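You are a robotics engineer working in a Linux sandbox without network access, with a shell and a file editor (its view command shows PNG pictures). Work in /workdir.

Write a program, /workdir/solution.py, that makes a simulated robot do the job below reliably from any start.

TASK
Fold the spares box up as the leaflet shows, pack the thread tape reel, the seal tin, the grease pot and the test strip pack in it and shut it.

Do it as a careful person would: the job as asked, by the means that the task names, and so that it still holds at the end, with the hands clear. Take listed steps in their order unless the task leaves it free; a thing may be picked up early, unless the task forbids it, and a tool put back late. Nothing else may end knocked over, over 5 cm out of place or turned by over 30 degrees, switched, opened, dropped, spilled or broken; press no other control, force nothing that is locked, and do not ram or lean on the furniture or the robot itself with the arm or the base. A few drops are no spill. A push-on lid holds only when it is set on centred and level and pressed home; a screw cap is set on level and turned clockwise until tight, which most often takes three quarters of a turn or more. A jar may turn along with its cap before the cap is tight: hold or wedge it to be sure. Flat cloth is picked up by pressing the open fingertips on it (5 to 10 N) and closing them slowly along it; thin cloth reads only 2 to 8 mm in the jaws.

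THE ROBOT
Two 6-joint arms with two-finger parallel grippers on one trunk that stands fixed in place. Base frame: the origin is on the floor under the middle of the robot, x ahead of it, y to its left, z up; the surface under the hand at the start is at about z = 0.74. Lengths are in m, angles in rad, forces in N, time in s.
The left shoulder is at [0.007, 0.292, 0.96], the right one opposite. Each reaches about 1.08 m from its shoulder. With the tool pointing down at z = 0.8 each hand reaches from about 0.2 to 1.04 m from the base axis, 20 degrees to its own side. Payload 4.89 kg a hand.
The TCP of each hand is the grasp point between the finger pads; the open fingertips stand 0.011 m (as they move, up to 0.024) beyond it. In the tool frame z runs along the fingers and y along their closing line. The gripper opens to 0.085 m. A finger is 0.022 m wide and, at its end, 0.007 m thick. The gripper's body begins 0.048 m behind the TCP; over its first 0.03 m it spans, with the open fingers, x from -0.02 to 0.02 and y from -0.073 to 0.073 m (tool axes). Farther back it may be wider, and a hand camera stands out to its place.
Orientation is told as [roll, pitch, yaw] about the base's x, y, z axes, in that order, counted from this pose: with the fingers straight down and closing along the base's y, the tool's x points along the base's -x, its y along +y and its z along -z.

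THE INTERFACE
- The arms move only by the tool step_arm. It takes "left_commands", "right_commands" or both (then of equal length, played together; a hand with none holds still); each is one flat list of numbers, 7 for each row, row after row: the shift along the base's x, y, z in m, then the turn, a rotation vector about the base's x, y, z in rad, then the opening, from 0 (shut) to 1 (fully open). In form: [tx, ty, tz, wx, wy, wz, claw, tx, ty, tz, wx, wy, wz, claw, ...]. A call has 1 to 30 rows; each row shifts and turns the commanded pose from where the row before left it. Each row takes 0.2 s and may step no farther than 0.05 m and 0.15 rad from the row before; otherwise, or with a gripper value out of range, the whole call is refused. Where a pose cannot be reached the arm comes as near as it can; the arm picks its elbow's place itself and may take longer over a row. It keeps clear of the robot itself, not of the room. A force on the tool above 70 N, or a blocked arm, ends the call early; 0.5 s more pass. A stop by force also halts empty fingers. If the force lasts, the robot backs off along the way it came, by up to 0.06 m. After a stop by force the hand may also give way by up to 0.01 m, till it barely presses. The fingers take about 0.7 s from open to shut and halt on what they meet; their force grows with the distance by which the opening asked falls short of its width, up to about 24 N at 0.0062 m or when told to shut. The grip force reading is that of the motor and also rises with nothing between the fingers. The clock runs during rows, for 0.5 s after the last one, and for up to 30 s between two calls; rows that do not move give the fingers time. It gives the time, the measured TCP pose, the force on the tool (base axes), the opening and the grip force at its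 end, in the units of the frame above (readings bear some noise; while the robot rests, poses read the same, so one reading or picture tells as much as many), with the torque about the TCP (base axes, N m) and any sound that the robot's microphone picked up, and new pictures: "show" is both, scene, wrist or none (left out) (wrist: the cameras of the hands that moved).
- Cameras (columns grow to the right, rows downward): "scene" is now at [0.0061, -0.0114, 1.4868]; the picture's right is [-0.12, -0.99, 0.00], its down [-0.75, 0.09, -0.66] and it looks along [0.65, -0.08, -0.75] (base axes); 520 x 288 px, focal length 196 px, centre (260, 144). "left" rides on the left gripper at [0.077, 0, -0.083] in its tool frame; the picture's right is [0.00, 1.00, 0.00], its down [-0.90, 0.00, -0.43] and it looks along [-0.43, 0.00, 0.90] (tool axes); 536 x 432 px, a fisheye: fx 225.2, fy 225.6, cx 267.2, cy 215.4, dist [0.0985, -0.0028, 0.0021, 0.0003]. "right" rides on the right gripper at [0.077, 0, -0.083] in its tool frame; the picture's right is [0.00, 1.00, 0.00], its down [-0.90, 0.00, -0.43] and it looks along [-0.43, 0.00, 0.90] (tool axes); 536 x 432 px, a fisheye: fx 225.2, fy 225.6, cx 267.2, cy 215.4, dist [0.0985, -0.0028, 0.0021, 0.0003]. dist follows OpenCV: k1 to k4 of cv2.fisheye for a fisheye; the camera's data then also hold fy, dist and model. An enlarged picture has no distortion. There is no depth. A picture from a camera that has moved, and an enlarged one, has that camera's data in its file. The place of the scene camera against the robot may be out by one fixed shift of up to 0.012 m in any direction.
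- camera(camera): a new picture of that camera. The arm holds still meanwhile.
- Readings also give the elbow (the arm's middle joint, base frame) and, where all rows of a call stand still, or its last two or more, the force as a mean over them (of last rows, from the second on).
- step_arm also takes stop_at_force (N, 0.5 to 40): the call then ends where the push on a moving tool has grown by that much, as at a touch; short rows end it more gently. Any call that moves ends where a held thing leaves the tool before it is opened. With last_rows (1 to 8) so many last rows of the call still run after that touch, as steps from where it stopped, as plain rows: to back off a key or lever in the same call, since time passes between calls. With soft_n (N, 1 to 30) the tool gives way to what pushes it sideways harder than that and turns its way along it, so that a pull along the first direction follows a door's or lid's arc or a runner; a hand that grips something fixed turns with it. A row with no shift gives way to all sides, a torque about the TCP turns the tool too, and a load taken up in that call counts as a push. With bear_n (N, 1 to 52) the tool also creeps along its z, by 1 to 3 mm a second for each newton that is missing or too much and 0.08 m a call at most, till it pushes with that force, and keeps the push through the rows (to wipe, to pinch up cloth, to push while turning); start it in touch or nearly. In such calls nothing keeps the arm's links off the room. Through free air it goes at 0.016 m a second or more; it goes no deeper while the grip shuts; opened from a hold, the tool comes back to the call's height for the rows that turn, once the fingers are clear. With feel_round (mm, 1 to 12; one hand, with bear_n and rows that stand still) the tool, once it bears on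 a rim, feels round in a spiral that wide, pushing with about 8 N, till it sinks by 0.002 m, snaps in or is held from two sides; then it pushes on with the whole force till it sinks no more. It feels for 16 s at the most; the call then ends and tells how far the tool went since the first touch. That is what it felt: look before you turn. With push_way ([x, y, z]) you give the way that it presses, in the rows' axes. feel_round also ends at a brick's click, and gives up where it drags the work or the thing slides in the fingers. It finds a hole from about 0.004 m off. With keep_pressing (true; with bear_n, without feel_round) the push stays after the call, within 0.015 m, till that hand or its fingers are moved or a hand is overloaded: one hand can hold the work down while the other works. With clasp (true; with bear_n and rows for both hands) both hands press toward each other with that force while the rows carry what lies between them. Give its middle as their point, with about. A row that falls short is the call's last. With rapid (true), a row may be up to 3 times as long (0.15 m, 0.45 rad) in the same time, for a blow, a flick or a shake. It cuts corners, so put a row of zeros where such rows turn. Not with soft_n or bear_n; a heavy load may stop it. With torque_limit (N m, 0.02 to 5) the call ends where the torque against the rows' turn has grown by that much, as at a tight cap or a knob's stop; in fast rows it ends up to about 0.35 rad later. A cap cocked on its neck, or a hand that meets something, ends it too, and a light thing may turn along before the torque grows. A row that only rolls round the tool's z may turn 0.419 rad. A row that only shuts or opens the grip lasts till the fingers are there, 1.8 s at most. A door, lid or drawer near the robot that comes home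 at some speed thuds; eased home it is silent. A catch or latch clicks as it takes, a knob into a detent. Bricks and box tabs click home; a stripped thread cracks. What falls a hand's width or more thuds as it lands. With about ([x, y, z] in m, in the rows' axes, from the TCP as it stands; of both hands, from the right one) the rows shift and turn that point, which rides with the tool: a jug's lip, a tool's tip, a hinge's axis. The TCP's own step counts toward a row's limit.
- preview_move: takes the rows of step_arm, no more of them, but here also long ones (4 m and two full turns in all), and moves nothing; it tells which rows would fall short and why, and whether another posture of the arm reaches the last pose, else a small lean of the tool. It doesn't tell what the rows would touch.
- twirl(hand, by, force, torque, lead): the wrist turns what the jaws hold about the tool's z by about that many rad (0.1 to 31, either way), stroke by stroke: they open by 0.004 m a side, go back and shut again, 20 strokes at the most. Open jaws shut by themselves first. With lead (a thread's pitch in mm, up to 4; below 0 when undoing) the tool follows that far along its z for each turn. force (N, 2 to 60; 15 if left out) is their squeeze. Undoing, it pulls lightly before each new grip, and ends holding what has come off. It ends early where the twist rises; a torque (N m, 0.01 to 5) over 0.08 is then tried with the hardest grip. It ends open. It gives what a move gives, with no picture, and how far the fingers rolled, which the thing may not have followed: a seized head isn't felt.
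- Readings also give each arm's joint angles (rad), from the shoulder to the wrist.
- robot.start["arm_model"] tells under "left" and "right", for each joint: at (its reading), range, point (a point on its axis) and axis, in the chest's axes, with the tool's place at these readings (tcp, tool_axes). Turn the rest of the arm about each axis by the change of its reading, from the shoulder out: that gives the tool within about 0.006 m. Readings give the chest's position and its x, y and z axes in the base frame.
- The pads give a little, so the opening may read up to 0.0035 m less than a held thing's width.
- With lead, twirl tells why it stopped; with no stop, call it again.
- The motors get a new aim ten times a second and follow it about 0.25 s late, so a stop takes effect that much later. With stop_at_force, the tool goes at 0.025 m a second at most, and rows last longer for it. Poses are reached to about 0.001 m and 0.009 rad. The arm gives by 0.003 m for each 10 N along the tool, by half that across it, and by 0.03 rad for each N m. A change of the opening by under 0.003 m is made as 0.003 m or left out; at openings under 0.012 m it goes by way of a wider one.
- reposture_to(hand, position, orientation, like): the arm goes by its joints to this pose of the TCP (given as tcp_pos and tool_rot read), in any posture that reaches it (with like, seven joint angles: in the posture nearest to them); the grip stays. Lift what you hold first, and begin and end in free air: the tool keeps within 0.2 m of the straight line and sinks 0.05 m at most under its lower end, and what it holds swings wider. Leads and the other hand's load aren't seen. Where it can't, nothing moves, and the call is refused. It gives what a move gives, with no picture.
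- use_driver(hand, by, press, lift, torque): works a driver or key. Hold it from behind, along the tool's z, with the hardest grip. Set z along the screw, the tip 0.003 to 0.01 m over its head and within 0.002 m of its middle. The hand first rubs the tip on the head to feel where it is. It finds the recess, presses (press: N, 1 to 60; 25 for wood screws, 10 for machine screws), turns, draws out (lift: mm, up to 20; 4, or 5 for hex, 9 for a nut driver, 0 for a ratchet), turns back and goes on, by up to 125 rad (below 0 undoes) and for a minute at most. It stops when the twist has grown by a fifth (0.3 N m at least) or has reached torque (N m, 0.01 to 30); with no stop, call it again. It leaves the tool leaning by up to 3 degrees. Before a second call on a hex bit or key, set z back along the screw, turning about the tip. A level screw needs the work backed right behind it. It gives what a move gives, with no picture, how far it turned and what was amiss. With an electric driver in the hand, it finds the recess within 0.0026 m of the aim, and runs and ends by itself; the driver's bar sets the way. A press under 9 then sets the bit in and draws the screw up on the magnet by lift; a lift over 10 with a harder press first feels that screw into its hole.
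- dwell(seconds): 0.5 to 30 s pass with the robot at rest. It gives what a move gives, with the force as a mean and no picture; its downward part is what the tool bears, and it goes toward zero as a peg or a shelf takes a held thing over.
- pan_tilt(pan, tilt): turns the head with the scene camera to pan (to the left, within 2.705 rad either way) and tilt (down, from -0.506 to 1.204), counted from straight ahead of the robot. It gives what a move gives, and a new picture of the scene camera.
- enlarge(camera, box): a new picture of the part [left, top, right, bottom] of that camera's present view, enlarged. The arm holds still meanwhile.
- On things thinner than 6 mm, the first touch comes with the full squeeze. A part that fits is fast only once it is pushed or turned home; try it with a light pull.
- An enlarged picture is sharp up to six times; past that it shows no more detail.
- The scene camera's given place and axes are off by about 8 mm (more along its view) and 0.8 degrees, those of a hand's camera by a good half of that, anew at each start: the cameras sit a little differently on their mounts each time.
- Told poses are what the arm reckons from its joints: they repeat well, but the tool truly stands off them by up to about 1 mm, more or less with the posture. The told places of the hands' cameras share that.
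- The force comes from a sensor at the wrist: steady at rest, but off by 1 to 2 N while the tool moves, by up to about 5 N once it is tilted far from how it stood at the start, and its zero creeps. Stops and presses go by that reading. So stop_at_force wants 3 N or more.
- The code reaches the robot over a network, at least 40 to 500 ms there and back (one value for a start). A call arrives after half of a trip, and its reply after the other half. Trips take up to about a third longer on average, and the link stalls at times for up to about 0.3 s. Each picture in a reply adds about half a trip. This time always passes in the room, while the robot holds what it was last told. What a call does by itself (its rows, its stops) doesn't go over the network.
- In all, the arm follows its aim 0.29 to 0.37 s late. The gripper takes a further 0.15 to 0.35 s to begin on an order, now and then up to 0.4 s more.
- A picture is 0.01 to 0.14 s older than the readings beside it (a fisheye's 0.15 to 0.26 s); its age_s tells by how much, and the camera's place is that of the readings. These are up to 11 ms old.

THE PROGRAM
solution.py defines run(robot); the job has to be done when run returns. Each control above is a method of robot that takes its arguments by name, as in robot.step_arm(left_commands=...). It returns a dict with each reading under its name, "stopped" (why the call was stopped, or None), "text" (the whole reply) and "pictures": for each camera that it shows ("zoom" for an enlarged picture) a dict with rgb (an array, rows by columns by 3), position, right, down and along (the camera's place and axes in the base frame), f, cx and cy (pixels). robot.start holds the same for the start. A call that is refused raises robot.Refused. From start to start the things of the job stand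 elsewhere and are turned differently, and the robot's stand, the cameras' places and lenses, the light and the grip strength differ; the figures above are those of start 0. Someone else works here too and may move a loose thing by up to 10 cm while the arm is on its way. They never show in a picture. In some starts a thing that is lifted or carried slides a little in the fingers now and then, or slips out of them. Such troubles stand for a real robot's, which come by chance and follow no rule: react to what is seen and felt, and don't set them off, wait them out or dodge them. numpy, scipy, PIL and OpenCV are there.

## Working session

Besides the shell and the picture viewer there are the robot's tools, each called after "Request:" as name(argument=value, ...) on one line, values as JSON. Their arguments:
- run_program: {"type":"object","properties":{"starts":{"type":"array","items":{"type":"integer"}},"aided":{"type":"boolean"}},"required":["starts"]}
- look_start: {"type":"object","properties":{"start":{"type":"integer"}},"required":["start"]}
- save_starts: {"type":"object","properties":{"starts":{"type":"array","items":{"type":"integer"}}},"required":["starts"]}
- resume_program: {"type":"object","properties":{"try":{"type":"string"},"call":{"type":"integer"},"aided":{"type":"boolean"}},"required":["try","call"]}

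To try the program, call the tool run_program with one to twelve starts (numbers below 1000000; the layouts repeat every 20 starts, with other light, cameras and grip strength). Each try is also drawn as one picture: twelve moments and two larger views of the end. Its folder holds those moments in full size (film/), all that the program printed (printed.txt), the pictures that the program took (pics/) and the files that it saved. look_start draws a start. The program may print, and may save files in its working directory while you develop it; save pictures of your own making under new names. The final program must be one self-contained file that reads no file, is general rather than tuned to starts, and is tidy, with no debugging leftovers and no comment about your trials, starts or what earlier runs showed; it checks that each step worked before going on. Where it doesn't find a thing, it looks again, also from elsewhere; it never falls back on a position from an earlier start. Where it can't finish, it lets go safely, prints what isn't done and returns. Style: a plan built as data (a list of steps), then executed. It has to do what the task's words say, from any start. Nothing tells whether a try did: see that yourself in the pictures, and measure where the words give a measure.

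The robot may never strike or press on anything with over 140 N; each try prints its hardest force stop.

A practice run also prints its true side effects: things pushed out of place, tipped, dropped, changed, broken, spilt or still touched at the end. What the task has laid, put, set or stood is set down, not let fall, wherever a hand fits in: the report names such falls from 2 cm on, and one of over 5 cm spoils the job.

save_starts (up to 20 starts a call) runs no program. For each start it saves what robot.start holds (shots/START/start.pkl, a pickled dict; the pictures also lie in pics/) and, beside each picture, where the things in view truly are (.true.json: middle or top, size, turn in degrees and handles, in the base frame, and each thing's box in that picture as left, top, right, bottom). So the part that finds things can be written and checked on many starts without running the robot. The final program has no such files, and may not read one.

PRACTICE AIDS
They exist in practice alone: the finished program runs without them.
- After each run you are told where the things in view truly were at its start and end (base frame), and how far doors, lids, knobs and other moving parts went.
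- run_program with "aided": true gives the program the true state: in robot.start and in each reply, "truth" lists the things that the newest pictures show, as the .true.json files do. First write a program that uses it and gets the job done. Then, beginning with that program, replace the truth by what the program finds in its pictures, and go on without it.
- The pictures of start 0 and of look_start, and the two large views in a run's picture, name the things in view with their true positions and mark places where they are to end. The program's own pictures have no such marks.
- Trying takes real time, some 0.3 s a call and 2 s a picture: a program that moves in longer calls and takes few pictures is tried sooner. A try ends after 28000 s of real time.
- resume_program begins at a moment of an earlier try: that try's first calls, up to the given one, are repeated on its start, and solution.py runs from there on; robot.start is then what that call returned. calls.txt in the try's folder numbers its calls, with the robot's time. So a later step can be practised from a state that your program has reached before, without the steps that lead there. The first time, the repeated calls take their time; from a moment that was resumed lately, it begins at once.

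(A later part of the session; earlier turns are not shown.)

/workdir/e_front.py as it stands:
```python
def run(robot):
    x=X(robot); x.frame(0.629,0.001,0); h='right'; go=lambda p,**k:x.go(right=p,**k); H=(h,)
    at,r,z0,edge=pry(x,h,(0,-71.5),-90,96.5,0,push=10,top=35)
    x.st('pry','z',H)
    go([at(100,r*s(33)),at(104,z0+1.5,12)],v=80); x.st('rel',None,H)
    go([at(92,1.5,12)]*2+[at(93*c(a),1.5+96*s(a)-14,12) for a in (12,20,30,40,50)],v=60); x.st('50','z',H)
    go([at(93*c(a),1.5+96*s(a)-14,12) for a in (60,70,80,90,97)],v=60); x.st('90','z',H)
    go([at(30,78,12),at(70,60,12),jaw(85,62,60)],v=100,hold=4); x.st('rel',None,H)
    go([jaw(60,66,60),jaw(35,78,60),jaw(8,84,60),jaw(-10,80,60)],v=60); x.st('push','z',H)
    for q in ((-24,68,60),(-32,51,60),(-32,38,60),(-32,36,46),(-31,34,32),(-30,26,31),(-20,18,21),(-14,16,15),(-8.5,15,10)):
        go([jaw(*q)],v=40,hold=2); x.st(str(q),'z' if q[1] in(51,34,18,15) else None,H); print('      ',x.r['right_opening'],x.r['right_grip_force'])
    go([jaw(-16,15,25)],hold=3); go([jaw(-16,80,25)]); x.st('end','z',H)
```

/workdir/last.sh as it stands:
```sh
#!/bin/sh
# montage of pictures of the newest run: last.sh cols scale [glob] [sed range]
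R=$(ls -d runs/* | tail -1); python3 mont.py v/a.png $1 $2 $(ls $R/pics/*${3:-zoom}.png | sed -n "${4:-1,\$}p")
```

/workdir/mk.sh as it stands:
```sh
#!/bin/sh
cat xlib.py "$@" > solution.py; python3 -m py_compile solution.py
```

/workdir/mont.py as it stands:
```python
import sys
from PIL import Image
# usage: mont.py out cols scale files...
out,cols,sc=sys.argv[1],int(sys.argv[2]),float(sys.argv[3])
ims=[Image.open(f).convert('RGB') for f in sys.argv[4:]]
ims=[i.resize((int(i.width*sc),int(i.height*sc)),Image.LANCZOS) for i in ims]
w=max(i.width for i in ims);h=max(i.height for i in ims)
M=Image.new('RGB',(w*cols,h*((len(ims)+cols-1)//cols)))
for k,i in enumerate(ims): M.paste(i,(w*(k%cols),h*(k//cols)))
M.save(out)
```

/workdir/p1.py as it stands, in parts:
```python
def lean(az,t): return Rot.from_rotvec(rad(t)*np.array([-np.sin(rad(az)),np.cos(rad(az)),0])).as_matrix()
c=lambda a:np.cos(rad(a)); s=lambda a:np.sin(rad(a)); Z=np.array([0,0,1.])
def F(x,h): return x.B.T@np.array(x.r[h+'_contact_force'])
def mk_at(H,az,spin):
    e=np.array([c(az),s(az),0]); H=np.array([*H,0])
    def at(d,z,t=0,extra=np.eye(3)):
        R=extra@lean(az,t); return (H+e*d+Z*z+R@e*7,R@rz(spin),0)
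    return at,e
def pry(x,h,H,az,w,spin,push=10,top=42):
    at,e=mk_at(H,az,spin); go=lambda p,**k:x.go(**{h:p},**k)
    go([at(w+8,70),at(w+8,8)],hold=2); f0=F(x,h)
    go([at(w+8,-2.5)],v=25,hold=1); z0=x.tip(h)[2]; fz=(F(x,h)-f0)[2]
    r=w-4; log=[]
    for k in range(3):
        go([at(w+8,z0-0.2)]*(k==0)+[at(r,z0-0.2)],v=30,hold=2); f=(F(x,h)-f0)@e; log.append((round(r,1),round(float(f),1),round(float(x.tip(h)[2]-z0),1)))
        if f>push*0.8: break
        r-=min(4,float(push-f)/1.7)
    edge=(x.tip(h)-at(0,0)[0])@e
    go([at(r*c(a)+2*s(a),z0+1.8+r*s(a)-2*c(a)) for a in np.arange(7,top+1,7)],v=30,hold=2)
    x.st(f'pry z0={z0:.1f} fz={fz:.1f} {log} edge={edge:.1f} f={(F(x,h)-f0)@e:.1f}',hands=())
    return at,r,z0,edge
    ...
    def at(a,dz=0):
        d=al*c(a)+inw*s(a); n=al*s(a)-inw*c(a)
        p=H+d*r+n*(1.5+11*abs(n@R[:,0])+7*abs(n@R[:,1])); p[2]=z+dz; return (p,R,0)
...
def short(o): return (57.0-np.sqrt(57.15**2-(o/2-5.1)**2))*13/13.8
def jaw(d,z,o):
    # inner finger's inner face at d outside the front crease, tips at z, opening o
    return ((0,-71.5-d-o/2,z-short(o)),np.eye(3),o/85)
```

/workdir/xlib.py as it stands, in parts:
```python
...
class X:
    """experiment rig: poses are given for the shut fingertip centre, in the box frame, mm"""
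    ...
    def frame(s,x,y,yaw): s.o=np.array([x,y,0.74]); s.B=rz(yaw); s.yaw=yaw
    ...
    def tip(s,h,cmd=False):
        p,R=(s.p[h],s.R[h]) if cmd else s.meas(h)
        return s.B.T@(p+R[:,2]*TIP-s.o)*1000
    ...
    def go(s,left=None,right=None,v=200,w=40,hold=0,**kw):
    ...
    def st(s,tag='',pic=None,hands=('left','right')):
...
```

Request:
run_program(starts=[9], aided=true)

```text
start 9: the program ran to its end; ended at 108 s after 58 calls; force stops 0; side effects: sb box is still touched; picture: runs/013_start9/film.png
truly, at the start (base frame, m): spares box middle [0.627, 0.001, 0.741], turned 0.0 degrees; thread tape reel middle [0.667, -0.489, 0.752], turned 63.0 degrees; spares box inside top [0.627, 0.002, 0.743], turned 0.0 degrees; seal tin middle [0.709, -0.404, 0.753], turned 63.0 degrees; grease pot middle [0.577, -0.445, 0.753], turned 63.0 degrees; test strip pack middle [0.615, -0.357, 0.752], turned 63.0 degrees; spares box left side middle [0.522, 0.001, 0.741], turned to -0.0 degrees (shut 90.0, open 0.0); spares box left front ear middle [0.522, -0.096, 0.741], turned to -0.0 degrees (shut 90.0, open 0.0); spares box left back ear middle [0.523, 0.096, 0.741], turned to 0.0 degrees (shut 90.0, open 0.0); spares box front wall middle [0.627, -0.095, 0.741], turned to -0.0 degrees (shut 90.0, open 0.0); spares box wall top middle [0.627, -0.121, 0.741], turned to -0.0 degrees (shut 90.0, open 0.0); spares box inner wall middle [0.626, -0.148, 0.741], turned to 0.0 degrees (shut 90.0, open 0.0); spares box back wall middle [0.628, 0.096, 0.741], turned to -0.0 degrees (shut 90.0, open 0.0); spares box left lid wing middle [0.533, 0.189, 0.741], turned to 0.0 degrees (shut 90.0, open 0.0); spares box right side middle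 [0.732, 0.0, 0.741], turned to -0.0 degrees (shut 90.0, open 0.0); spares box right front ear middle [0.732, -0.097, 0.741], turned to -0.0 degrees (shut 90.0, open 0.0)
truly, at the end (base frame, m): spares box middle [0.632, 0.001, 0.741], turned -1.0 degrees; thread tape reel middle [0.667, -0.489, 0.752], turned 63.0 degrees; spares box inside top [0.632, 0.002, 0.743], turned -1.0 degrees; seal tin middle [0.709, -0.404, 0.753], turned 63.0 degrees; grease pot middle [0.577, -0.445, 0.753], turned 63.0 degrees; test strip pack middle [0.615, -0.357, 0.752], turned 63.0 degrees; spares box left side middle [0.527, 0.003, 0.742], turned to 1.2 degrees (shut 90.0, open 0.0); spares box front wall middle [0.63, -0.095, 0.742], turned to 0.0 degrees (shut 90.0, open 0.0); spares box left front ear middle [0.525, -0.095, 0.742], turned to 0.0 degrees (shut 90.0, open 0.0); spares box left back ear middle [0.529, 0.097, 0.742], turned to 0.0 degrees (shut 90.0, open 0.0); spares box back wall middle [0.634, 0.096, 0.741], turned to 0.0 degrees (shut 90.0, open 0.0); spares box wall top middle [0.63, -0.121, 0.742], turned to -0.0 degrees (shut 90.0, open 0.0); spares box right side middle [0.737, -0.001, 0.742], turned to 0.0 degrees (shut 90.0, open 0.0); spares box inner wall middle [0.629, -0.148, 0.742], turned to -0.0 degrees (shut 90.0, open 0.0); spares box right front ear middle [0.735, -0.099, 0.742], turned to 0.0 degrees (shut 90.0, open 0.0); spares box right back ear middle [0.739, 0.093, 0.742], turned to 0.0 degrees (shut 90.0, open 0.0)
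truly, parts that move: spares box left side turns from 90 (shut) to 0 (open) degrees: -0 at the start, -0 to 8.4 on the way, 1.2 at the end; spares box left front ear turns from 90 (shut) to 0 (open) degrees: -0 at the start, -0 to -0 on the way, 0 at the end; spares box left back ear turns from 90 (shut) to 0 (open) degrees: 0 at the start, 0 to 0 on the way, 0 at the end; spares box front wall turns from 90 (shut) to 0 (open) degrees: -0 at the start, -0 to -0 on the way, 0 at the end; spares box wall top turns from 90 (shut) to 0 (open) degrees: -0 at the start, -0 to -0 on the way, -0 at the end; spares box inner wall turns from 90 (shut) to 0 (open) degrees: 0 at the start, 0 to 0 on the way, -0 at the end; spares box back wall turns from 90 (shut) to 0 (open) degrees: -0 at the start, -0 to -0 on the way, 0 at the end; spares box left lid wing turns from 90 (shut) to 0 (open) degrees: 0 at the start, 0 to 0 on the way, 0 at the end
hold t7 L[-145.1,-0.4,16.4] F[0.6,0.5,0.2] R[-19.9,-0.1,8.3] F[-9.4,-1.6,37.0] box[0,0,1] 0 tilt0
-90 0 4 30 edge 45.4 z0 0.0 N -7.4 | z1 5.8 card 6.1 later 6.1 F [-5.1  1.5 -1.5] rest 0.8
-90 0 6.5 30 edge 44.2 z0 -0.1 N -12.9 | z1 5.7 card 6.4 later 6.5 F [-7.4 -0.6 -1. ] rest 1.1
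-90 0 9 30 edge 42.1 z0 -0.2 N -13.4 | z1 5.3 card 6.3 later 6.3 F [-10.4  -0.1  -0.5] rest 1.3
-90 0 6.5 10 edge 42.4 z0 -0.1 N -8.0 | z1 5.6 card 6.7 later 6.8 F [-5.7 -1.1 -1.7] rest 1.3
-90 0 6.5 100 edge 42.2 z0 -0.2 N -7.7 | z1 5.7 card 6.6 later 6.7 F [-4.9 -1.  -0.4] rest 1.3
-90 -4 6.5 30 edge 42.3 z0 -0.3 N -8.9 | z1 5.8 card 6.8 later 6.9 F [-6.5 -1.2 -1.3] rest 1.4
-90 3 6.5 30 edge 41.7 z0 0.3 N -7.1 | z1 6.0 card 6.8 later 6.9 F [-5.3  1.  -1.9] rest 1.3
0 0 4 30 edge 43.1 z0 -0.1 N -4.5 | z1 4.8 card 5.8 later 5.9 F [-5.1 -1.2 -1.7] rest 1.3
0 0 6.5 30 edge 42.9 z0 0.0 N -11.9 | z1 4.1 card 5.2 later 5.3 F [-9.9 -0.8 -0.8] rest 1.2
0 0 9 30 edge 42.7 z0 0.0 N -18.0 | z1 3.9 card 4.9 later 5.1 F [-14.7   0.1  -0.4] rest 1.2
0 -3 6.5 30 edge 42.5 z0 -0.1 N -11.1 | z1 4.3 card 5.5 later 5.6 F [-10.2  -1.2  -0.4] rest 1.2
end t108 L[-143.5,-0.2,10.0] F[0.1,0.3,0.2] R[-15.5,0.0,8.5] F[2.4,0.1,34.3] LS=1 box[5,0,1] -1 tilt0
```

```bash
cd /workdir
python3 - <<'E'
s=open('p1.py').read()
a=s.index("    r=w-4; log"); b=s.index("    go([at(r*c(a)+2*s(a)")
s=s[:a]+'''    r=w-push*0.6; log=[]
    for k in range(3):
        go([at(w+8,z0)]*(k==0)+[at(r,z0)],v=30,hold=1); f=(F(x,h)-f0)@e; edge=(x.tip(h)-at(0,0)[0])@e; log.append((round(float(r),1),round(float(f),1),round(float(x.tip(h)[2]-z0),1)))
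        if edge-r>push*0.5: break
        r=edge-push*0.65
'''+s[b:]
open('p1.py','w').write(s)
s=open('e_front.py').read()
s=s.replace("push=10,top=35","push=13,top=35").replace("at(92,1.5,12)","at(90,1.5,12)").replace("93*c(a)","91*c(a)").replace("96*s(a)","94*s(a)")
s=s.replace("    x.st('pry','z',H)\n","    if x.things['spares box front wall']['now']<10: return\n")
open('e_front.py','w').write(s)
E
./mk.sh p1.py e_front.py
```

```text
(no output)
```

Request:
resume_program(try="010_start9", call=37, aided=true)

```text
start 9: the program ran to its end; ended at 99 s after 6 calls; force stops 0; side effects: sb box is still touched; picture: runs/014_start9/film.png
truly, at the start (base frame, m): spares box middle [0.627, 0.001, 0.741], turned 0.0 degrees; thread tape reel middle [0.667, -0.489, 0.752], turned 63.0 degrees; spares box inside top [0.627, 0.002, 0.743], turned 0.0 degrees; seal tin middle [0.709, -0.404, 0.753], turned 63.0 degrees; grease pot middle [0.577, -0.445, 0.753], turned 63.0 degrees; test strip pack middle [0.615, -0.357, 0.752], turned 63.0 degrees; spares box left side middle [0.522, 0.001, 0.741], turned to -0.0 degrees (shut 90.0, open 0.0); spares box left front ear middle [0.522, -0.096, 0.741], turned to -0.0 degrees (shut 90.0, open 0.0); spares box left back ear middle [0.523, 0.096, 0.741], turned to 0.0 degrees (shut 90.0, open 0.0); spares box front wall middle [0.627, -0.095, 0.741], turned to -0.0 degrees (shut 90.0, open 0.0); spares box wall top middle [0.627, -0.121, 0.741], turned to -0.0 degrees (shut 90.0, open 0.0); spares box inner wall middle [0.626, -0.148, 0.741], turned to 0.0 degrees (shut 90.0, open 0.0); spares box back wall middle [0.628, 0.096, 0.741], turned to -0.0 degrees (shut 90.0, open 0.0);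 spares box left lid wing middle [0.533, 0.189, 0.741], turned to 0.0 degrees (shut 90.0, open 0.0); spares box right side middle [0.732, 0.0, 0.741], turned to -0.0 degrees (shut 90.0, open 0.0); spares box right front ear middle [0.732, -0.097, 0.741], turned to -0.0 degrees (shut 90.0, open 0.0)
truly, at the end (base frame, m): spares box middle [0.63, 0.006, 0.741], turned 0.0 degrees; thread tape reel middle [0.667, -0.489, 0.752], turned 63.0 degrees; spares box inside top [0.63, 0.007, 0.743], turned 0.0 degrees; seal tin middle [0.709, -0.404, 0.753], turned 63.0 degrees; grease pot middle [0.577, -0.445, 0.753], turned 63.0 degrees; test strip pack middle [0.615, -0.357, 0.752], turned 63.0 degrees; spares box back wall middle [0.631, 0.101, 0.742], turned to 0.0 degrees (shut 90.0, open 0.0); spares box inner wall middle [0.63, -0.143, 0.746], turned to 0.7 degrees (shut 90.0, open 0.0); spares box right back ear middle [0.695, 0.077, 0.772], turned to 82.2 degrees (shut 90.0, open 0.0); spares box left back ear middle [0.565, 0.078, 0.773], turned to 80.7 degrees (shut 90.0, open 0.0); spares box wall top middle [0.63, -0.116, 0.742], turned to 7.9 degrees (shut 90.0, open 0.0); spares box front wall middle [0.63, -0.09, 0.742], turned to 0.1 degrees (shut 90.0, open 0.0); spares box right side middle [0.72, 0.005, 0.764], turned to 70.7 degrees (shut 90.0, open 0.0); spares box left side middle [0.54, 0.006, 0.764], turned to 69.7 degrees (shut 90.0, open 0.0); spares box left front ear middle [0.566, -0.073, 0.773], turned to 68.4 degrees (shut 90.0, open 0.0); spares box right front ear middle [0.694, -0.074, 0.773], turned to 67.0 degrees (shut 90.0, open 0.0)
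truly, parts that move: spares box left side turns from 90 (shut) to 0 (open) degrees: -0 at the start, -0 to 69.7 on the way, 69.7 at the end; spares box left front ear turns from 90 (shut) to 0 (open) degrees: -0 at the start, -0 to 68.5 on the way, 68.4 at the end; spares box left back ear turns from 90 (shut) to 0 (open) degrees: 0 at the start, 0 to 80.8 on the way, 80.7 at the end; spares box front wall turns from 90 (shut) to 0 (open) degrees: -0 at the start, -0 to 0.1 on the way, 0.1 at the end; spares box wall top turns from 90 (shut) to 0 (open) degrees: -0 at the start, -0 to 7.9 on the way, 7.9 at the end; spares box inner wall turns from 90 (shut) to 0 (open) degrees: 0 at the start, 0 to 0.7 on the way, 0.7 at the end; spares box back wall turns from 90 (shut) to 0 (open) degrees: -0 at the start, -0 to -0 on the way, 0 at the end; spares box left lid wing turns from 90 (shut) to 0 (open) degrees: 0 at the start, 0 to 0 on the way, 0 at the end
pry z0=0.1 fz=7.6 [(88.7, 15.4, 0.4), (84.9, 18.9, 0.2), (82.8, 21.1, 0.4)] edge=90.4 f=0.3 t99 LS=70 RS=71 LFE=68 RFE=67 LBE=81 RBE=82 WT=8 IW=1 box[1,5,1] 0 tilt0
```

```bash
cd /workdir; python3 - <<'E'
s=open('p1.py').read()
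s=s.replace("r=w-push*0.6;","r=w-push*0.65;").replace("if edge-r>push*0.5: break","if edge-r>push*0.38: break").replace("r=edge-push*0.65","r=edge-push*0.6")
open('p1.py','w').write(s)
s=open('e_front.py').read()
a=s.index("    at,r,z0,edge=pry"); b=s.index("    go([at(30,78,12)")
s=s[:a]+'''    at,r,z0,edge=pry(x,h,(0,-120),-90,49.5,0,push=10,top=49)
    go([at(r*c(49)+12,r*s(49)+6),at(62,25),at(58,z0+2,12)],v=80); x.st('rel',None,H)
    at,e=mk_at((0,-71.5),-90,0)
    go([at(91,3,12)]*2+[at(89*c(a),1.5+89*s(a)-5,12) for a in (12,20,30)],v=50); x.st('30','z',H)
    if x.things['spares box front wall']['now']<5: return
    go([at(89*c(a),1.5+89*s(a)-5,12) for a in (40,50,60)],v=50); x.st('60',None,H)
    go([at(82*c(a),1.5+82*s(a),12) for a in (70,80,90,97)],v=60); x.st('90','z',H)
    if x.things['spares box front wall']['now']<50: return
'''+s[b:]
open('e_front.py','w').write(s)
E
./mk.sh p1.py e_front.py
```

```text
(no output)
```

Request:
resume_program(try="010_start9", call=37, aided=true)

```text
start 9: the program ran to its end; ended at 143 s after 30 calls; force stops 0; side effects: sb box is still touched; sb box inner is still touched; picture: runs/015_start9/film.png
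truly, at the start (base frame, m): spares box middle [0.627, 0.001, 0.741], turned 0.0 degrees; thread tape reel middle [0.667, -0.489, 0.752], turned 63.0 degrees; spares box inside top [0.627, 0.002, 0.743], turned 0.0 degrees; seal tin middle [0.709, -0.404, 0.753], turned 63.0 degrees; grease pot middle [0.577, -0.445, 0.753], turned 63.0 degrees; test strip pack middle [0.615, -0.357, 0.752], turned 63.0 degrees; spares box left side middle [0.522, 0.001, 0.741], turned to -0.0 degrees (shut 90.0, open 0.0); spares box left front ear middle [0.522, -0.096, 0.741], turned to -0.0 degrees (shut 90.0, open 0.0); spares box left back ear middle [0.523, 0.096, 0.741], turned to 0.0 degrees (shut 90.0, open 0.0); spares box front wall middle [0.627, -0.095, 0.741], turned to -0.0 degrees (shut 90.0, open 0.0); spares box wall top middle [0.627, -0.121, 0.741], turned to -0.0 degrees (shut 90.0, open 0.0); spares box inner wall middle [0.626, -0.148, 0.741], turned to 0.0 degrees (shut 90.0, open 0.0); spares box back wall middle [0.628, 0.096, 0.741], turned to -0.0 degrees (shut 90.0, open 0.0); spares box left lid wing middle [0.533, 0.189, 0.741], turned to 0.0 degrees (shut 90.0, open 0.0); spares box right side middle [0.732, 0.0, 0.741], turned to -0.0 degrees (shut 90.0, open 0.0); spares box right front ear middle [0.732, -0.097, 0.741], turned to -0.0 degrees (shut 90.0, open 0.0)
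truly, at the end (base frame, m): spares box middle [0.63, 0.003, 0.741], turned 0.0 degrees; thread tape reel middle [0.667, -0.489, 0.752], turned 63.0 degrees; spares box inside top [0.63, 0.005, 0.743], turned 0.0 degrees; seal tin middle [0.709, -0.404, 0.753], turned 63.0 degrees; grease pot middle [0.577, -0.445, 0.753], turned 63.0 degrees; test strip pack middle [0.615, -0.357, 0.752], turned 63.0 degrees; spares box inner wall middle [0.63, -0.084, 0.809], turned to 37.2 degrees (shut 90.0, open 0.0); spares box wall top middle [0.63, -0.094, 0.785], turned to 21.8 degrees (shut 90.0, open 0.0); spares box back wall middle [0.631, 0.098, 0.742], turned to 0.1 degrees (shut 90.0, open 0.0); spares box right back ear middle [0.694, 0.074, 0.771], turned to 82.3 degrees (shut 90.0, open 0.0); spares box left back ear middle [0.567, 0.075, 0.772], turned to 80.7 degrees (shut 90.0, open 0.0); spares box front wall middle [0.63, -0.081, 0.762], turned to 58.1 degrees (shut 90.0, open 0.0); spares box left front ear middle [0.569, -0.072, 0.773], turned to 77.3 degrees (shut 90.0, open 0.0); spares box right front ear middle [0.691, -0.072, 0.772], turned to 77.9 degrees (shut 90.0, open 0.0); spares box left side middle [0.542, 0.003, 0.764], turned to 72.5 degrees (shut 90.0, open 0.0); spares box right side middle [0.718, 0.003, 0.764], turned to 73.4 degrees (shut 90.0, open 0.0)
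truly, parts that move: spares box left side turns from 90 (shut) to 0 (open) degrees: -0 at the start, -0 to 78 on the way, 72.5 at the end; spares box left front ear turns from 90 (shut) to 0 (open) degrees: -0 at the start, -0 to 111.4 on the way, 77.3 at the end; spares box left back ear turns from 90 (shut) to 0 (open) degrees: 0 at the start, 0 to 80.8 on the way, 80.7 at the end; spares box front wall turns from 90 (shut) to 0 (open) degrees: -0 at the start, -0 to 96.8 on the way, 58.1 at the end; spares box wall top turns from 90 (shut) to 0 (open) degrees: -0 at the start, -0 to 41.6 on the way, 21.8 at the end; spares box inner wall turns from 90 (shut) to 0 (open) degrees: 0 at the start, 0 to 65.9 on the way, 37.2 at the end; spares box back wall turns from 90 (shut) to 0 (open) degrees: -0 at the start, -0 to 0.1 on the way, 0.1 at the end; spares box left lid wing turns from 90 (shut) to 0 (open) degrees: 0 at the start, 0 to 0 on the way, 0 at the end
pry z0=0.1 fz=6.6 [(43.0, 12.2, 0.4)] edge=47.4 f=9.7 t96 LS=70 RS=71 LFE=68 RFE=67 LBE=81 RBE=82 WT=25 IW=21 box[1,1,1] 0 tilt0
rel t98 R[0.5,-185.0,1.1] F[-0.2,0.2,1.1] LS=70 RS=71 LFE=68 RFE=67 LBE=81 RBE=82 WT=8 IW=6 box[1,1,1] 0 tilt0
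30 t100 R[0.7,-156.2,40.4] F[2.0,-4.2,1.9] LS=70 RS=71 LFE=68 RFE=67 LBE=81 RBE=82 FW=11 WT=25 IW=20 box[1,3,1] 0 tilt0
60 t104 R[0.0,-122.9,72.7] F[0.0,-2.7,1.9] LS=70 RS=71 LFE=68 RFE=67 LBE=81 RBE=82 FW=38 WT=28 IW=20 box[1,3,1] 0 tilt0
90 t106 R[-0.2,-68.5,82.5] F[0.9,-1.9,2.4] LS=66 RS=66 LFE=82 RFE=82 LBE=81 RBE=82 FW=74 WT=29 IW=18 box[1,3,1] 0 tilt0
rel t110 R[0.2,-186.3,57.4] F[0.7,0.0,0.2] LS=66 RS=66 LFE=68 RFE=67 LBE=81 RBE=82 FW=36 WT=14 IW=8 box[1,2,1] 0 tilt0
push t113 R[-0.1,-91.5,75.8] F[1.1,-1.9,3.0] LS=66 RS=66 LFE=86 RFE=86 LBE=81 RBE=82 FW=80 WT=28 IW=18 box[1,2,1] 0 tilt0
(-24, 68, 60) t116 R[0.0,-77.8,64.5] F[1.0,-1.3,4.9] LS=68 RS=68 LFE=110 RFE=110 LBE=81 RBE=82 FW=97 WT=26 IW=16 box[1,2,1] 0 tilt0
       0.0605 0.4
(-32, 51, 60) t118 R[-0.6,-68.9,47.0] F[-1.0,-1.0,5.1] LS=71 RS=71 LFE=111 RFE=111 LBE=81 RBE=82 FW=96 WT=33 IW=17 box[1,2,1] 0 tilt0
       0.0632 1.2
(-32, 38, 60) t121 R[0.2,-68.4,35.1] F[0.5,-0.3,6.5] LS=71 RS=72 LFE=110 RFE=110 LBE=81 RBE=82 FW=96 WT=34 IW=17 box[1,2,1] 0 tilt0
       0.0651 1.8
(-32, 36, 46) t123 R[0.5,-61.3,35.6] F[1.4,0.8,6.5] LS=72 RS=72 LFE=110 RFE=110 LBE=81 RBE=82 FW=94 WT=37 IW=20 box[1,2,1] 0 tilt0
       0.0524 2.3
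(-31, 34, 32) t125 R[0.2,-55.9,36.3] F[0.5,0.0,6.6] LS=73 RS=73 LFE=108 RFE=107 LBE=81 RBE=82 FW=91 WT=42 IW=22 box[1,2,1] 0 tilt0
       0.04 7.4
(-30, 26, 31) t127 R[0.4,-56.4,34.2] F[-3.2,-2.0,19.3] LS=73 RS=73 LFE=108 RFE=108 LBE=81 RBE=82 FW=91 WT=42 IW=24 box[1,2,1] 0 tilt0
       0.0408 13.4
(-20, 18, 21) t129 R[0.7,-59.9,24.8] F[-0.5,1.9,15.4] LS=75 RS=76 LFE=103 RFE=102 LBE=81 RBE=82 FW=85 WT=38 IW=45 box[2,2,1] 0 tilt0
       0.044 10.4
(-14, 16, 15) t131 R[0.7,-62.8,23.3] F[-0.4,2.6,15.2] LS=76 RS=76 LFE=99 RFE=98 LBE=81 RBE=82 FW=82 WT=33 IW=55 box[2,2,1] 0 tilt0
       0.044 9.4
(-8.5, 15, 10) t132 R[0.5,-65.4,22.7] F[-1.0,3.1,16.2] LS=76 RS=76 LFE=94 RFE=94 LBE=81 RBE=82 FW=79 WT=30 IW=61 box[2,2,1] 0 tilt0
       0.0435 9.7
   | stopped in row 2 (right hand): the held thing left the tool; the commanded pose is now the measured one
end t142 R[0.2,-68.2,78.6] F[0.5,-0.6,0.3] LS=72 RS=73 LFE=77 RFE=78 LBE=81 RBE=82 FW=58 WT=22 IW=37 box[1,2,1] 0 tilt0
```

```bash
cd /workdir; ./last.sh 3 1 zoom 3,8; cat runs/015_start9/calls.txt | tr '\n' ';' | tail -c 700
```

```text
rm;32 75.6 s step_arm;33 76.0 s enlarge;34 78.7 s step_arm;35 81.9 s step_arm;36 84.3 s step_arm;37 84.7 s enlarge;38 89.1 s step_arm;39 90.9 s step_arm;40 93.0 s step_arm;41 95.8 s step_arm;42 97.8 s step_arm;43 100.5 s step_arm;44 100.9 s camera;45 101.4 s enlarge;46 103.7 s step_arm;47 106.2 s step_arm;48 106.5 s enlarge;49 110.1 s step_arm;50 113.3 s step_arm;51 113.6 s enlarge;52 115.8 s step_arm;53 118.4 s step_arm;54 118.8 s enlarge;55 120.7 s step_arm;56 123.0 s step_arm;57 124.8 s step_arm;58 125.1 s enlarge;59 126.9 s step_arm;60 128.7 s step_arm;61 129.1 s enlarge;62 130.9 s step_arm;63 132.4 s step_arm;64 132.8 s enlarge;65 140.1 s step_arm;66 141.8 s step_arm;67 142.2 s enlarge;
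```

View /workdir/v/a.png

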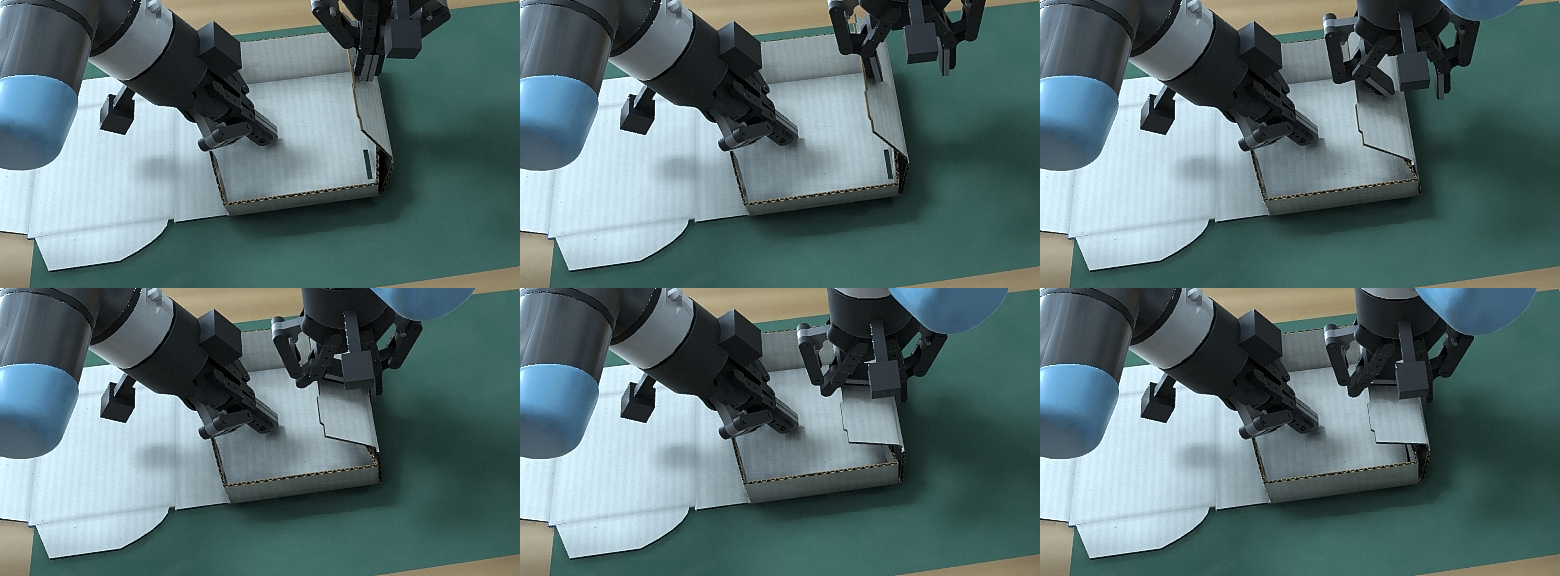

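```bash
cd /workdir
cat >> p1.py <<'E'
def jaws(O,I):
    O=np.array(O,float); I=np.array(I,float); o=np.linalg.norm(I-O); t=np.degrees(np.arctan2(I[1]-O[1],O[0]-I[0])); R=lean(-90,t); m=(O+I)/2
    return (np.array([0,-71.5-m[0],m[1]])-R@Z*short(o),R,o/85)
def chain(fw,curl,rho):
    u=lambda a:np.array([c(a),s(a)])
    return np.array([0,1.5])+47*u(fw)+6.8*u(fw+curl*.55)+rho*u(fw+curl)+1.5*u(fw+curl-90)
E
cat > e2.py <<'E'
def run(robot):
    x=X(robot); x.frame(0.630,0.003,0); h='right'; go=lambda p,**k:x.go(right=p,**k); H=(h,)
    at,e=mk_at((0,-71.5),-90,0)
    for fw,curl,t in ((78,65,8),(80,85,3),(80,100,0),(80,120,0),(80,135,0),(80,148,0)):
        p=chain(fw,curl,38) if fw+curl<=180 else chain(fw,curl,24)-[14,0]
        go([at(*p,t)],v=40); x.st(f'{fw},{curl}','z' if curl in(100,148) else None,H)
    go([at(-25,55),at(-5,75),at(20,75,10),at(65,50,35)],v=60); x.st('rel','z',H)
    I=np.array([-75*c(50),75*s(50)])
    go([jaws((75,26),I+(75,26))],hold=3)
    go([jaws(O,I+O) for O in ((30,27),(6,34))],v=50); x.st('raised','z',H)
    for O,I in (((6,32),(-34,72)),((5,29),(-37,52)),((4,26),(-33,34)),((3,24),(-25,24)),((2,23),(-16,21)),((1.5,22),(-11.5,21)),((1.5,21),(-8,21))):
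        go([jaws(O,I)],v=30,hold=2); x.st(str(I),'z' if I[0] in(-37,-25,-8) else None,H); print('      ',x.r['right_opening'],x.r['right_grip_force'])
    go([jaw(-16,21,25)],hold=3); go([jaw(-16,80,25)]); x.st('end','z',H)
E
./mk.sh p1.py e2.py
```

```text
(no output)
```

Request:
resume_program(try="015_start9", call=48, aided=true)

```text
start 9: the program ran to its end; ended at 147 s after 27 calls; force stops 0; side effects: sb box is still touched; sb box front is still touched; sb box roll is still touched; sb box inner is still touched; picture: runs/016_start9/film.png
truly, at the start (base frame, m): spares box middle [0.627, 0.001, 0.741], turned 0.0 degrees; thread tape reel middle [0.667, -0.489, 0.752], turned 63.0 degrees; spares box inside top [0.627, 0.002, 0.743], turned 0.0 degrees; seal tin middle [0.709, -0.404, 0.753], turned 63.0 degrees; grease pot middle [0.577, -0.445, 0.753], turned 63.0 degrees; test strip pack middle [0.615, -0.357, 0.752], turned 63.0 degrees; spares box left side middle [0.522, 0.001, 0.741], turned to -0.0 degrees (shut 90.0, open 0.0); spares box left front ear middle [0.522, -0.096, 0.741], turned to -0.0 degrees (shut 90.0, open 0.0); spares box left back ear middle [0.523, 0.096, 0.741], turned to 0.0 degrees (shut 90.0, open 0.0); spares box front wall middle [0.627, -0.095, 0.741], turned to -0.0 degrees (shut 90.0, open 0.0); spares box wall top middle [0.627, -0.121, 0.741], turned to -0.0 degrees (shut 90.0, open 0.0); spares box inner wall middle [0.626, -0.148, 0.741], turned to 0.0 degrees (shut 90.0, open 0.0); spares box back wall middle [0.628, 0.096, 0.741], turned to -0.0 degrees (shut 90.0, open 0.0); spares box left lid wing middle [0.533, 0.189, 0.741], turned to 0.0 degrees (shut 90.0, open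 0.0); spares box right side middle [0.732, 0.0, 0.741], turned to -0.0 degrees (shut 90.0, open 0.0); spares box right front ear middle [0.732, -0.097, 0.741], turned to -0.0 degrees (shut 90.0, open 0.0)
truly, at the end (base frame, m): spares box middle [0.63, 0.002, 0.762], turned 0.0 degrees; thread tape reel middle [0.667, -0.489, 0.752], turned 63.0 degrees; spares box inside top [0.63, 0.004, 0.763], turned 0.0 degrees; seal tin middle [0.709, -0.404, 0.753], turned 63.0 degrees; test strip pack middle [0.615, -0.357, 0.752], turned 63.0 degrees; spares box inner wall middle [0.63, -0.061, 0.832], turned to 94.2 degrees (shut 90.0, open 0.0); spares box wall top middle [0.63, -0.084, 0.83], turned to 19.6 degrees (shut 90.0, open 0.0); spares box front wall middle [0.63, -0.075, 0.804], turned to 51.8 degrees (shut 90.0, open 0.0); spares box left front ear middle [0.575, -0.059, 0.808], turned to 82.4 degrees (shut 90.0, open 0.0); spares box right front ear middle [0.685, -0.06, 0.808], turned to 82.4 degrees (shut 90.0, open 0.0); spares box back wall middle [0.631, 0.094, 0.741], turned to 16.7 degrees (shut 90.0, open 0.0); spares box right back ear middle [0.689, 0.078, 0.766], turned to 82.1 degrees (shut 90.0, open 0.0); spares box left back ear middle [0.573, 0.079, 0.766], turned to 80.6 degrees (shut 90.0, open 0.0); spares box left side middle [0.546, 0.009, 0.784], turned to 83.7 degrees (shut 90.0, open 0.0); spares box right side middle [0.714, 0.008, 0.784], turned to 83.7 degrees (shut 90.0, open 0.0); spares box lid middle [0.632, 0.184, 0.742], turned to -0.0 degrees (shut 90.0, open 0.0)
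truly, parts that move: spares box left side turns from 90 (shut) to 0 (open) degrees: -0 at the start, -0 to 88.9 on the way, 83.7 at the end; spares box left front ear turns from 90 (shut) to 0 (open) degrees: -0 at the start, -0 to 132 on the way, 82.4 at the end; spares box left back ear turns from 90 (shut) to 0 (open) degrees: 0 at the start, 0 to 80.8 on the way, 80.6 at the end; spares box front wall turns from 90 (shut) to 0 (open) degrees: -0 at the start, -0 to 98.4 on the way, 51.8 at the end; spares box wall top turns from 90 (shut) to 0 (open) degrees: -0 at the start, -0 to 59.9 on the way, 19.6 at the end; spares box inner wall turns from 90 (shut) to 0 (open) degrees: 0 at the start, 0 to 97.3 on the way, 94.2 at the end; spares box back wall turns from 90 (shut) to 0 (open) degrees: -0 at the start, -0 to 16.7 on the way, 16.7 at the end; spares box left lid wing turns from 90 (shut) to 0 (open) degrees: 0 at the start, 0 to 0 on the way, 0 at the end
78,65 t108 R[-0.3,-55.4,76.7] F[-0.9,-2.4,3.7] LS=66 RS=66 LFE=97 RFE=97 LBE=81 RBE=82 FW=88 WT=27 IW=16 box[0,1,1] 0 tilt0
80,85 t110 R[0.5,-46.4,66.2] F[-1.1,-1.4,6.6] LS=68 RS=69 LFE=115 RFE=114 LBE=81 RBE=82 FW=98 WT=31 IW=18 box[0,0,1] 0 tilt0
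80,100 t111 R[0.6,-42.4,60.0] F[-2.2,0.5,15.3] LS=72 RS=72 LFE=124 RFE=124 LBE=81 RBE=82 FW=98 WT=44 IW=21 box[0,0,1] 0 tilt0
80,120 t114 R[0.6,-41.5,57.1] F[-3.8,1.6,29.1] LS=74 RS=74 LFE=128 RFE=128 LBE=81 RBE=82 FW=98 WT=48 IW=21 box[0,0,1] 0 tilt0
80,135 t115 R[0.7,-41.3,56.0] F[-6.7,6.8,38.5] LS=75 RS=75 LFE=130 RFE=130 LBE=81 RBE=82 FW=98 WT=51 IW=21 box[0,0,1] 0 tilt0
80,148 t116 R[0.6,-41.6,55.0] F[-8.3,10.9,46.9] LS=77 RS=77 LFE=132 RFE=132 LBE=81 RBE=82 FW=97 WT=55 IW=20 box[0,0,1] 0 tilt0
rel t120 R[0.3,-142.5,45.8] F[-1.0,-0.7,2.4] LS=73 RS=74 LFE=76 RFE=77 LBE=81 RBE=82 FW=55 WT=34 IW=9 box[1,0,1] 0 tilt0
raised t126 R[0.4,-46.9,55.9] F[0.0,-1.3,1.3] LS=68 RS=70 LFE=85 RFE=85 LBE=81 RBE=82 FW=78 WT=34 IW=9 box[1,0,1] 0 tilt0
(-34, 72) t128 R[0.2,-55.9,49.8] F[-1.6,-2.8,5.7] LS=68 RS=70 LFE=85 RFE=84 LBE=81 RBE=82 FW=75 WT=46 IW=12 box[1,0,1] 0 tilt0
       0.0597 6.9
(-37, 52) t131 R[0.4,-56.8,40.6] F[-3.0,-6.8,11.3] LS=71 RS=72 LFE=94 RFE=93 LBE=81 RBE=82 FW=71 WT=60 IW=23 box[1,0,1] 0 tilt0
       0.0548 18.2
(-33, 34) t134 R[0.2,-57.0,33.7] F[-1.7,-2.4,12.4] LS=77 RS=78 LFE=103 RFE=101 LBE=81 RBE=82 FW=75 WT=30 IW=70 box[1,0,1] 0 tilt0
       0.0491 24.7
(-25, 24) t136 R[0.5,-60.1,29.4] F[-1.1,-0.8,12.0] LS=86 RS=85 LFE=102 RFE=100 LBE=81 RBE=82 FW=77 WT=22 IW=89 box[1,0,1] 0 tilt0
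       0.0467 24.3
(-16, 21) t139 R[0.5,-65.6,26.0] F[-0.9,-4.0,10.5] LS=89 RS=88 LFE=90 RFE=88 LBE=81 RBE=82 FW=74 WT=25 IW=97 box[1,0,1] 0 tilt0
       0.0459 28.0
(-11.5, 21) t140 R[0.6,-65.8,26.1] F[-1.1,0.2,12.1] LS=88 RS=88 LFE=88 RFE=88 LBE=81 RBE=82 FW=73 WT=24 IW=97 box[1,0,1] 0 tilt0
       0.0459 27.6
(-8, 21) t142 R[0.7,-66.8,26.9] F[0.3,0.9,13.4] LS=88 RS=88 LFE=88 RFE=88 LBE=81 RBE=82 FW=69 WT=23 IW=97 box[1,0,1] 0 tilt0
       0.0459 28.0
end t146 R[-0.2,-64.9,71.9] F[4.5,8.1,-15.9] LS=84 RS=84 LFE=82 RFE=82 LBE=81 RBE=82 FW=52 WT=20 IW=94 BW=17 box[0,-1,22] 0 tilt17
```

```bash
cd /workdir; ./last.sh 3 1 zoom 1,9
```

```text
(no output)
```

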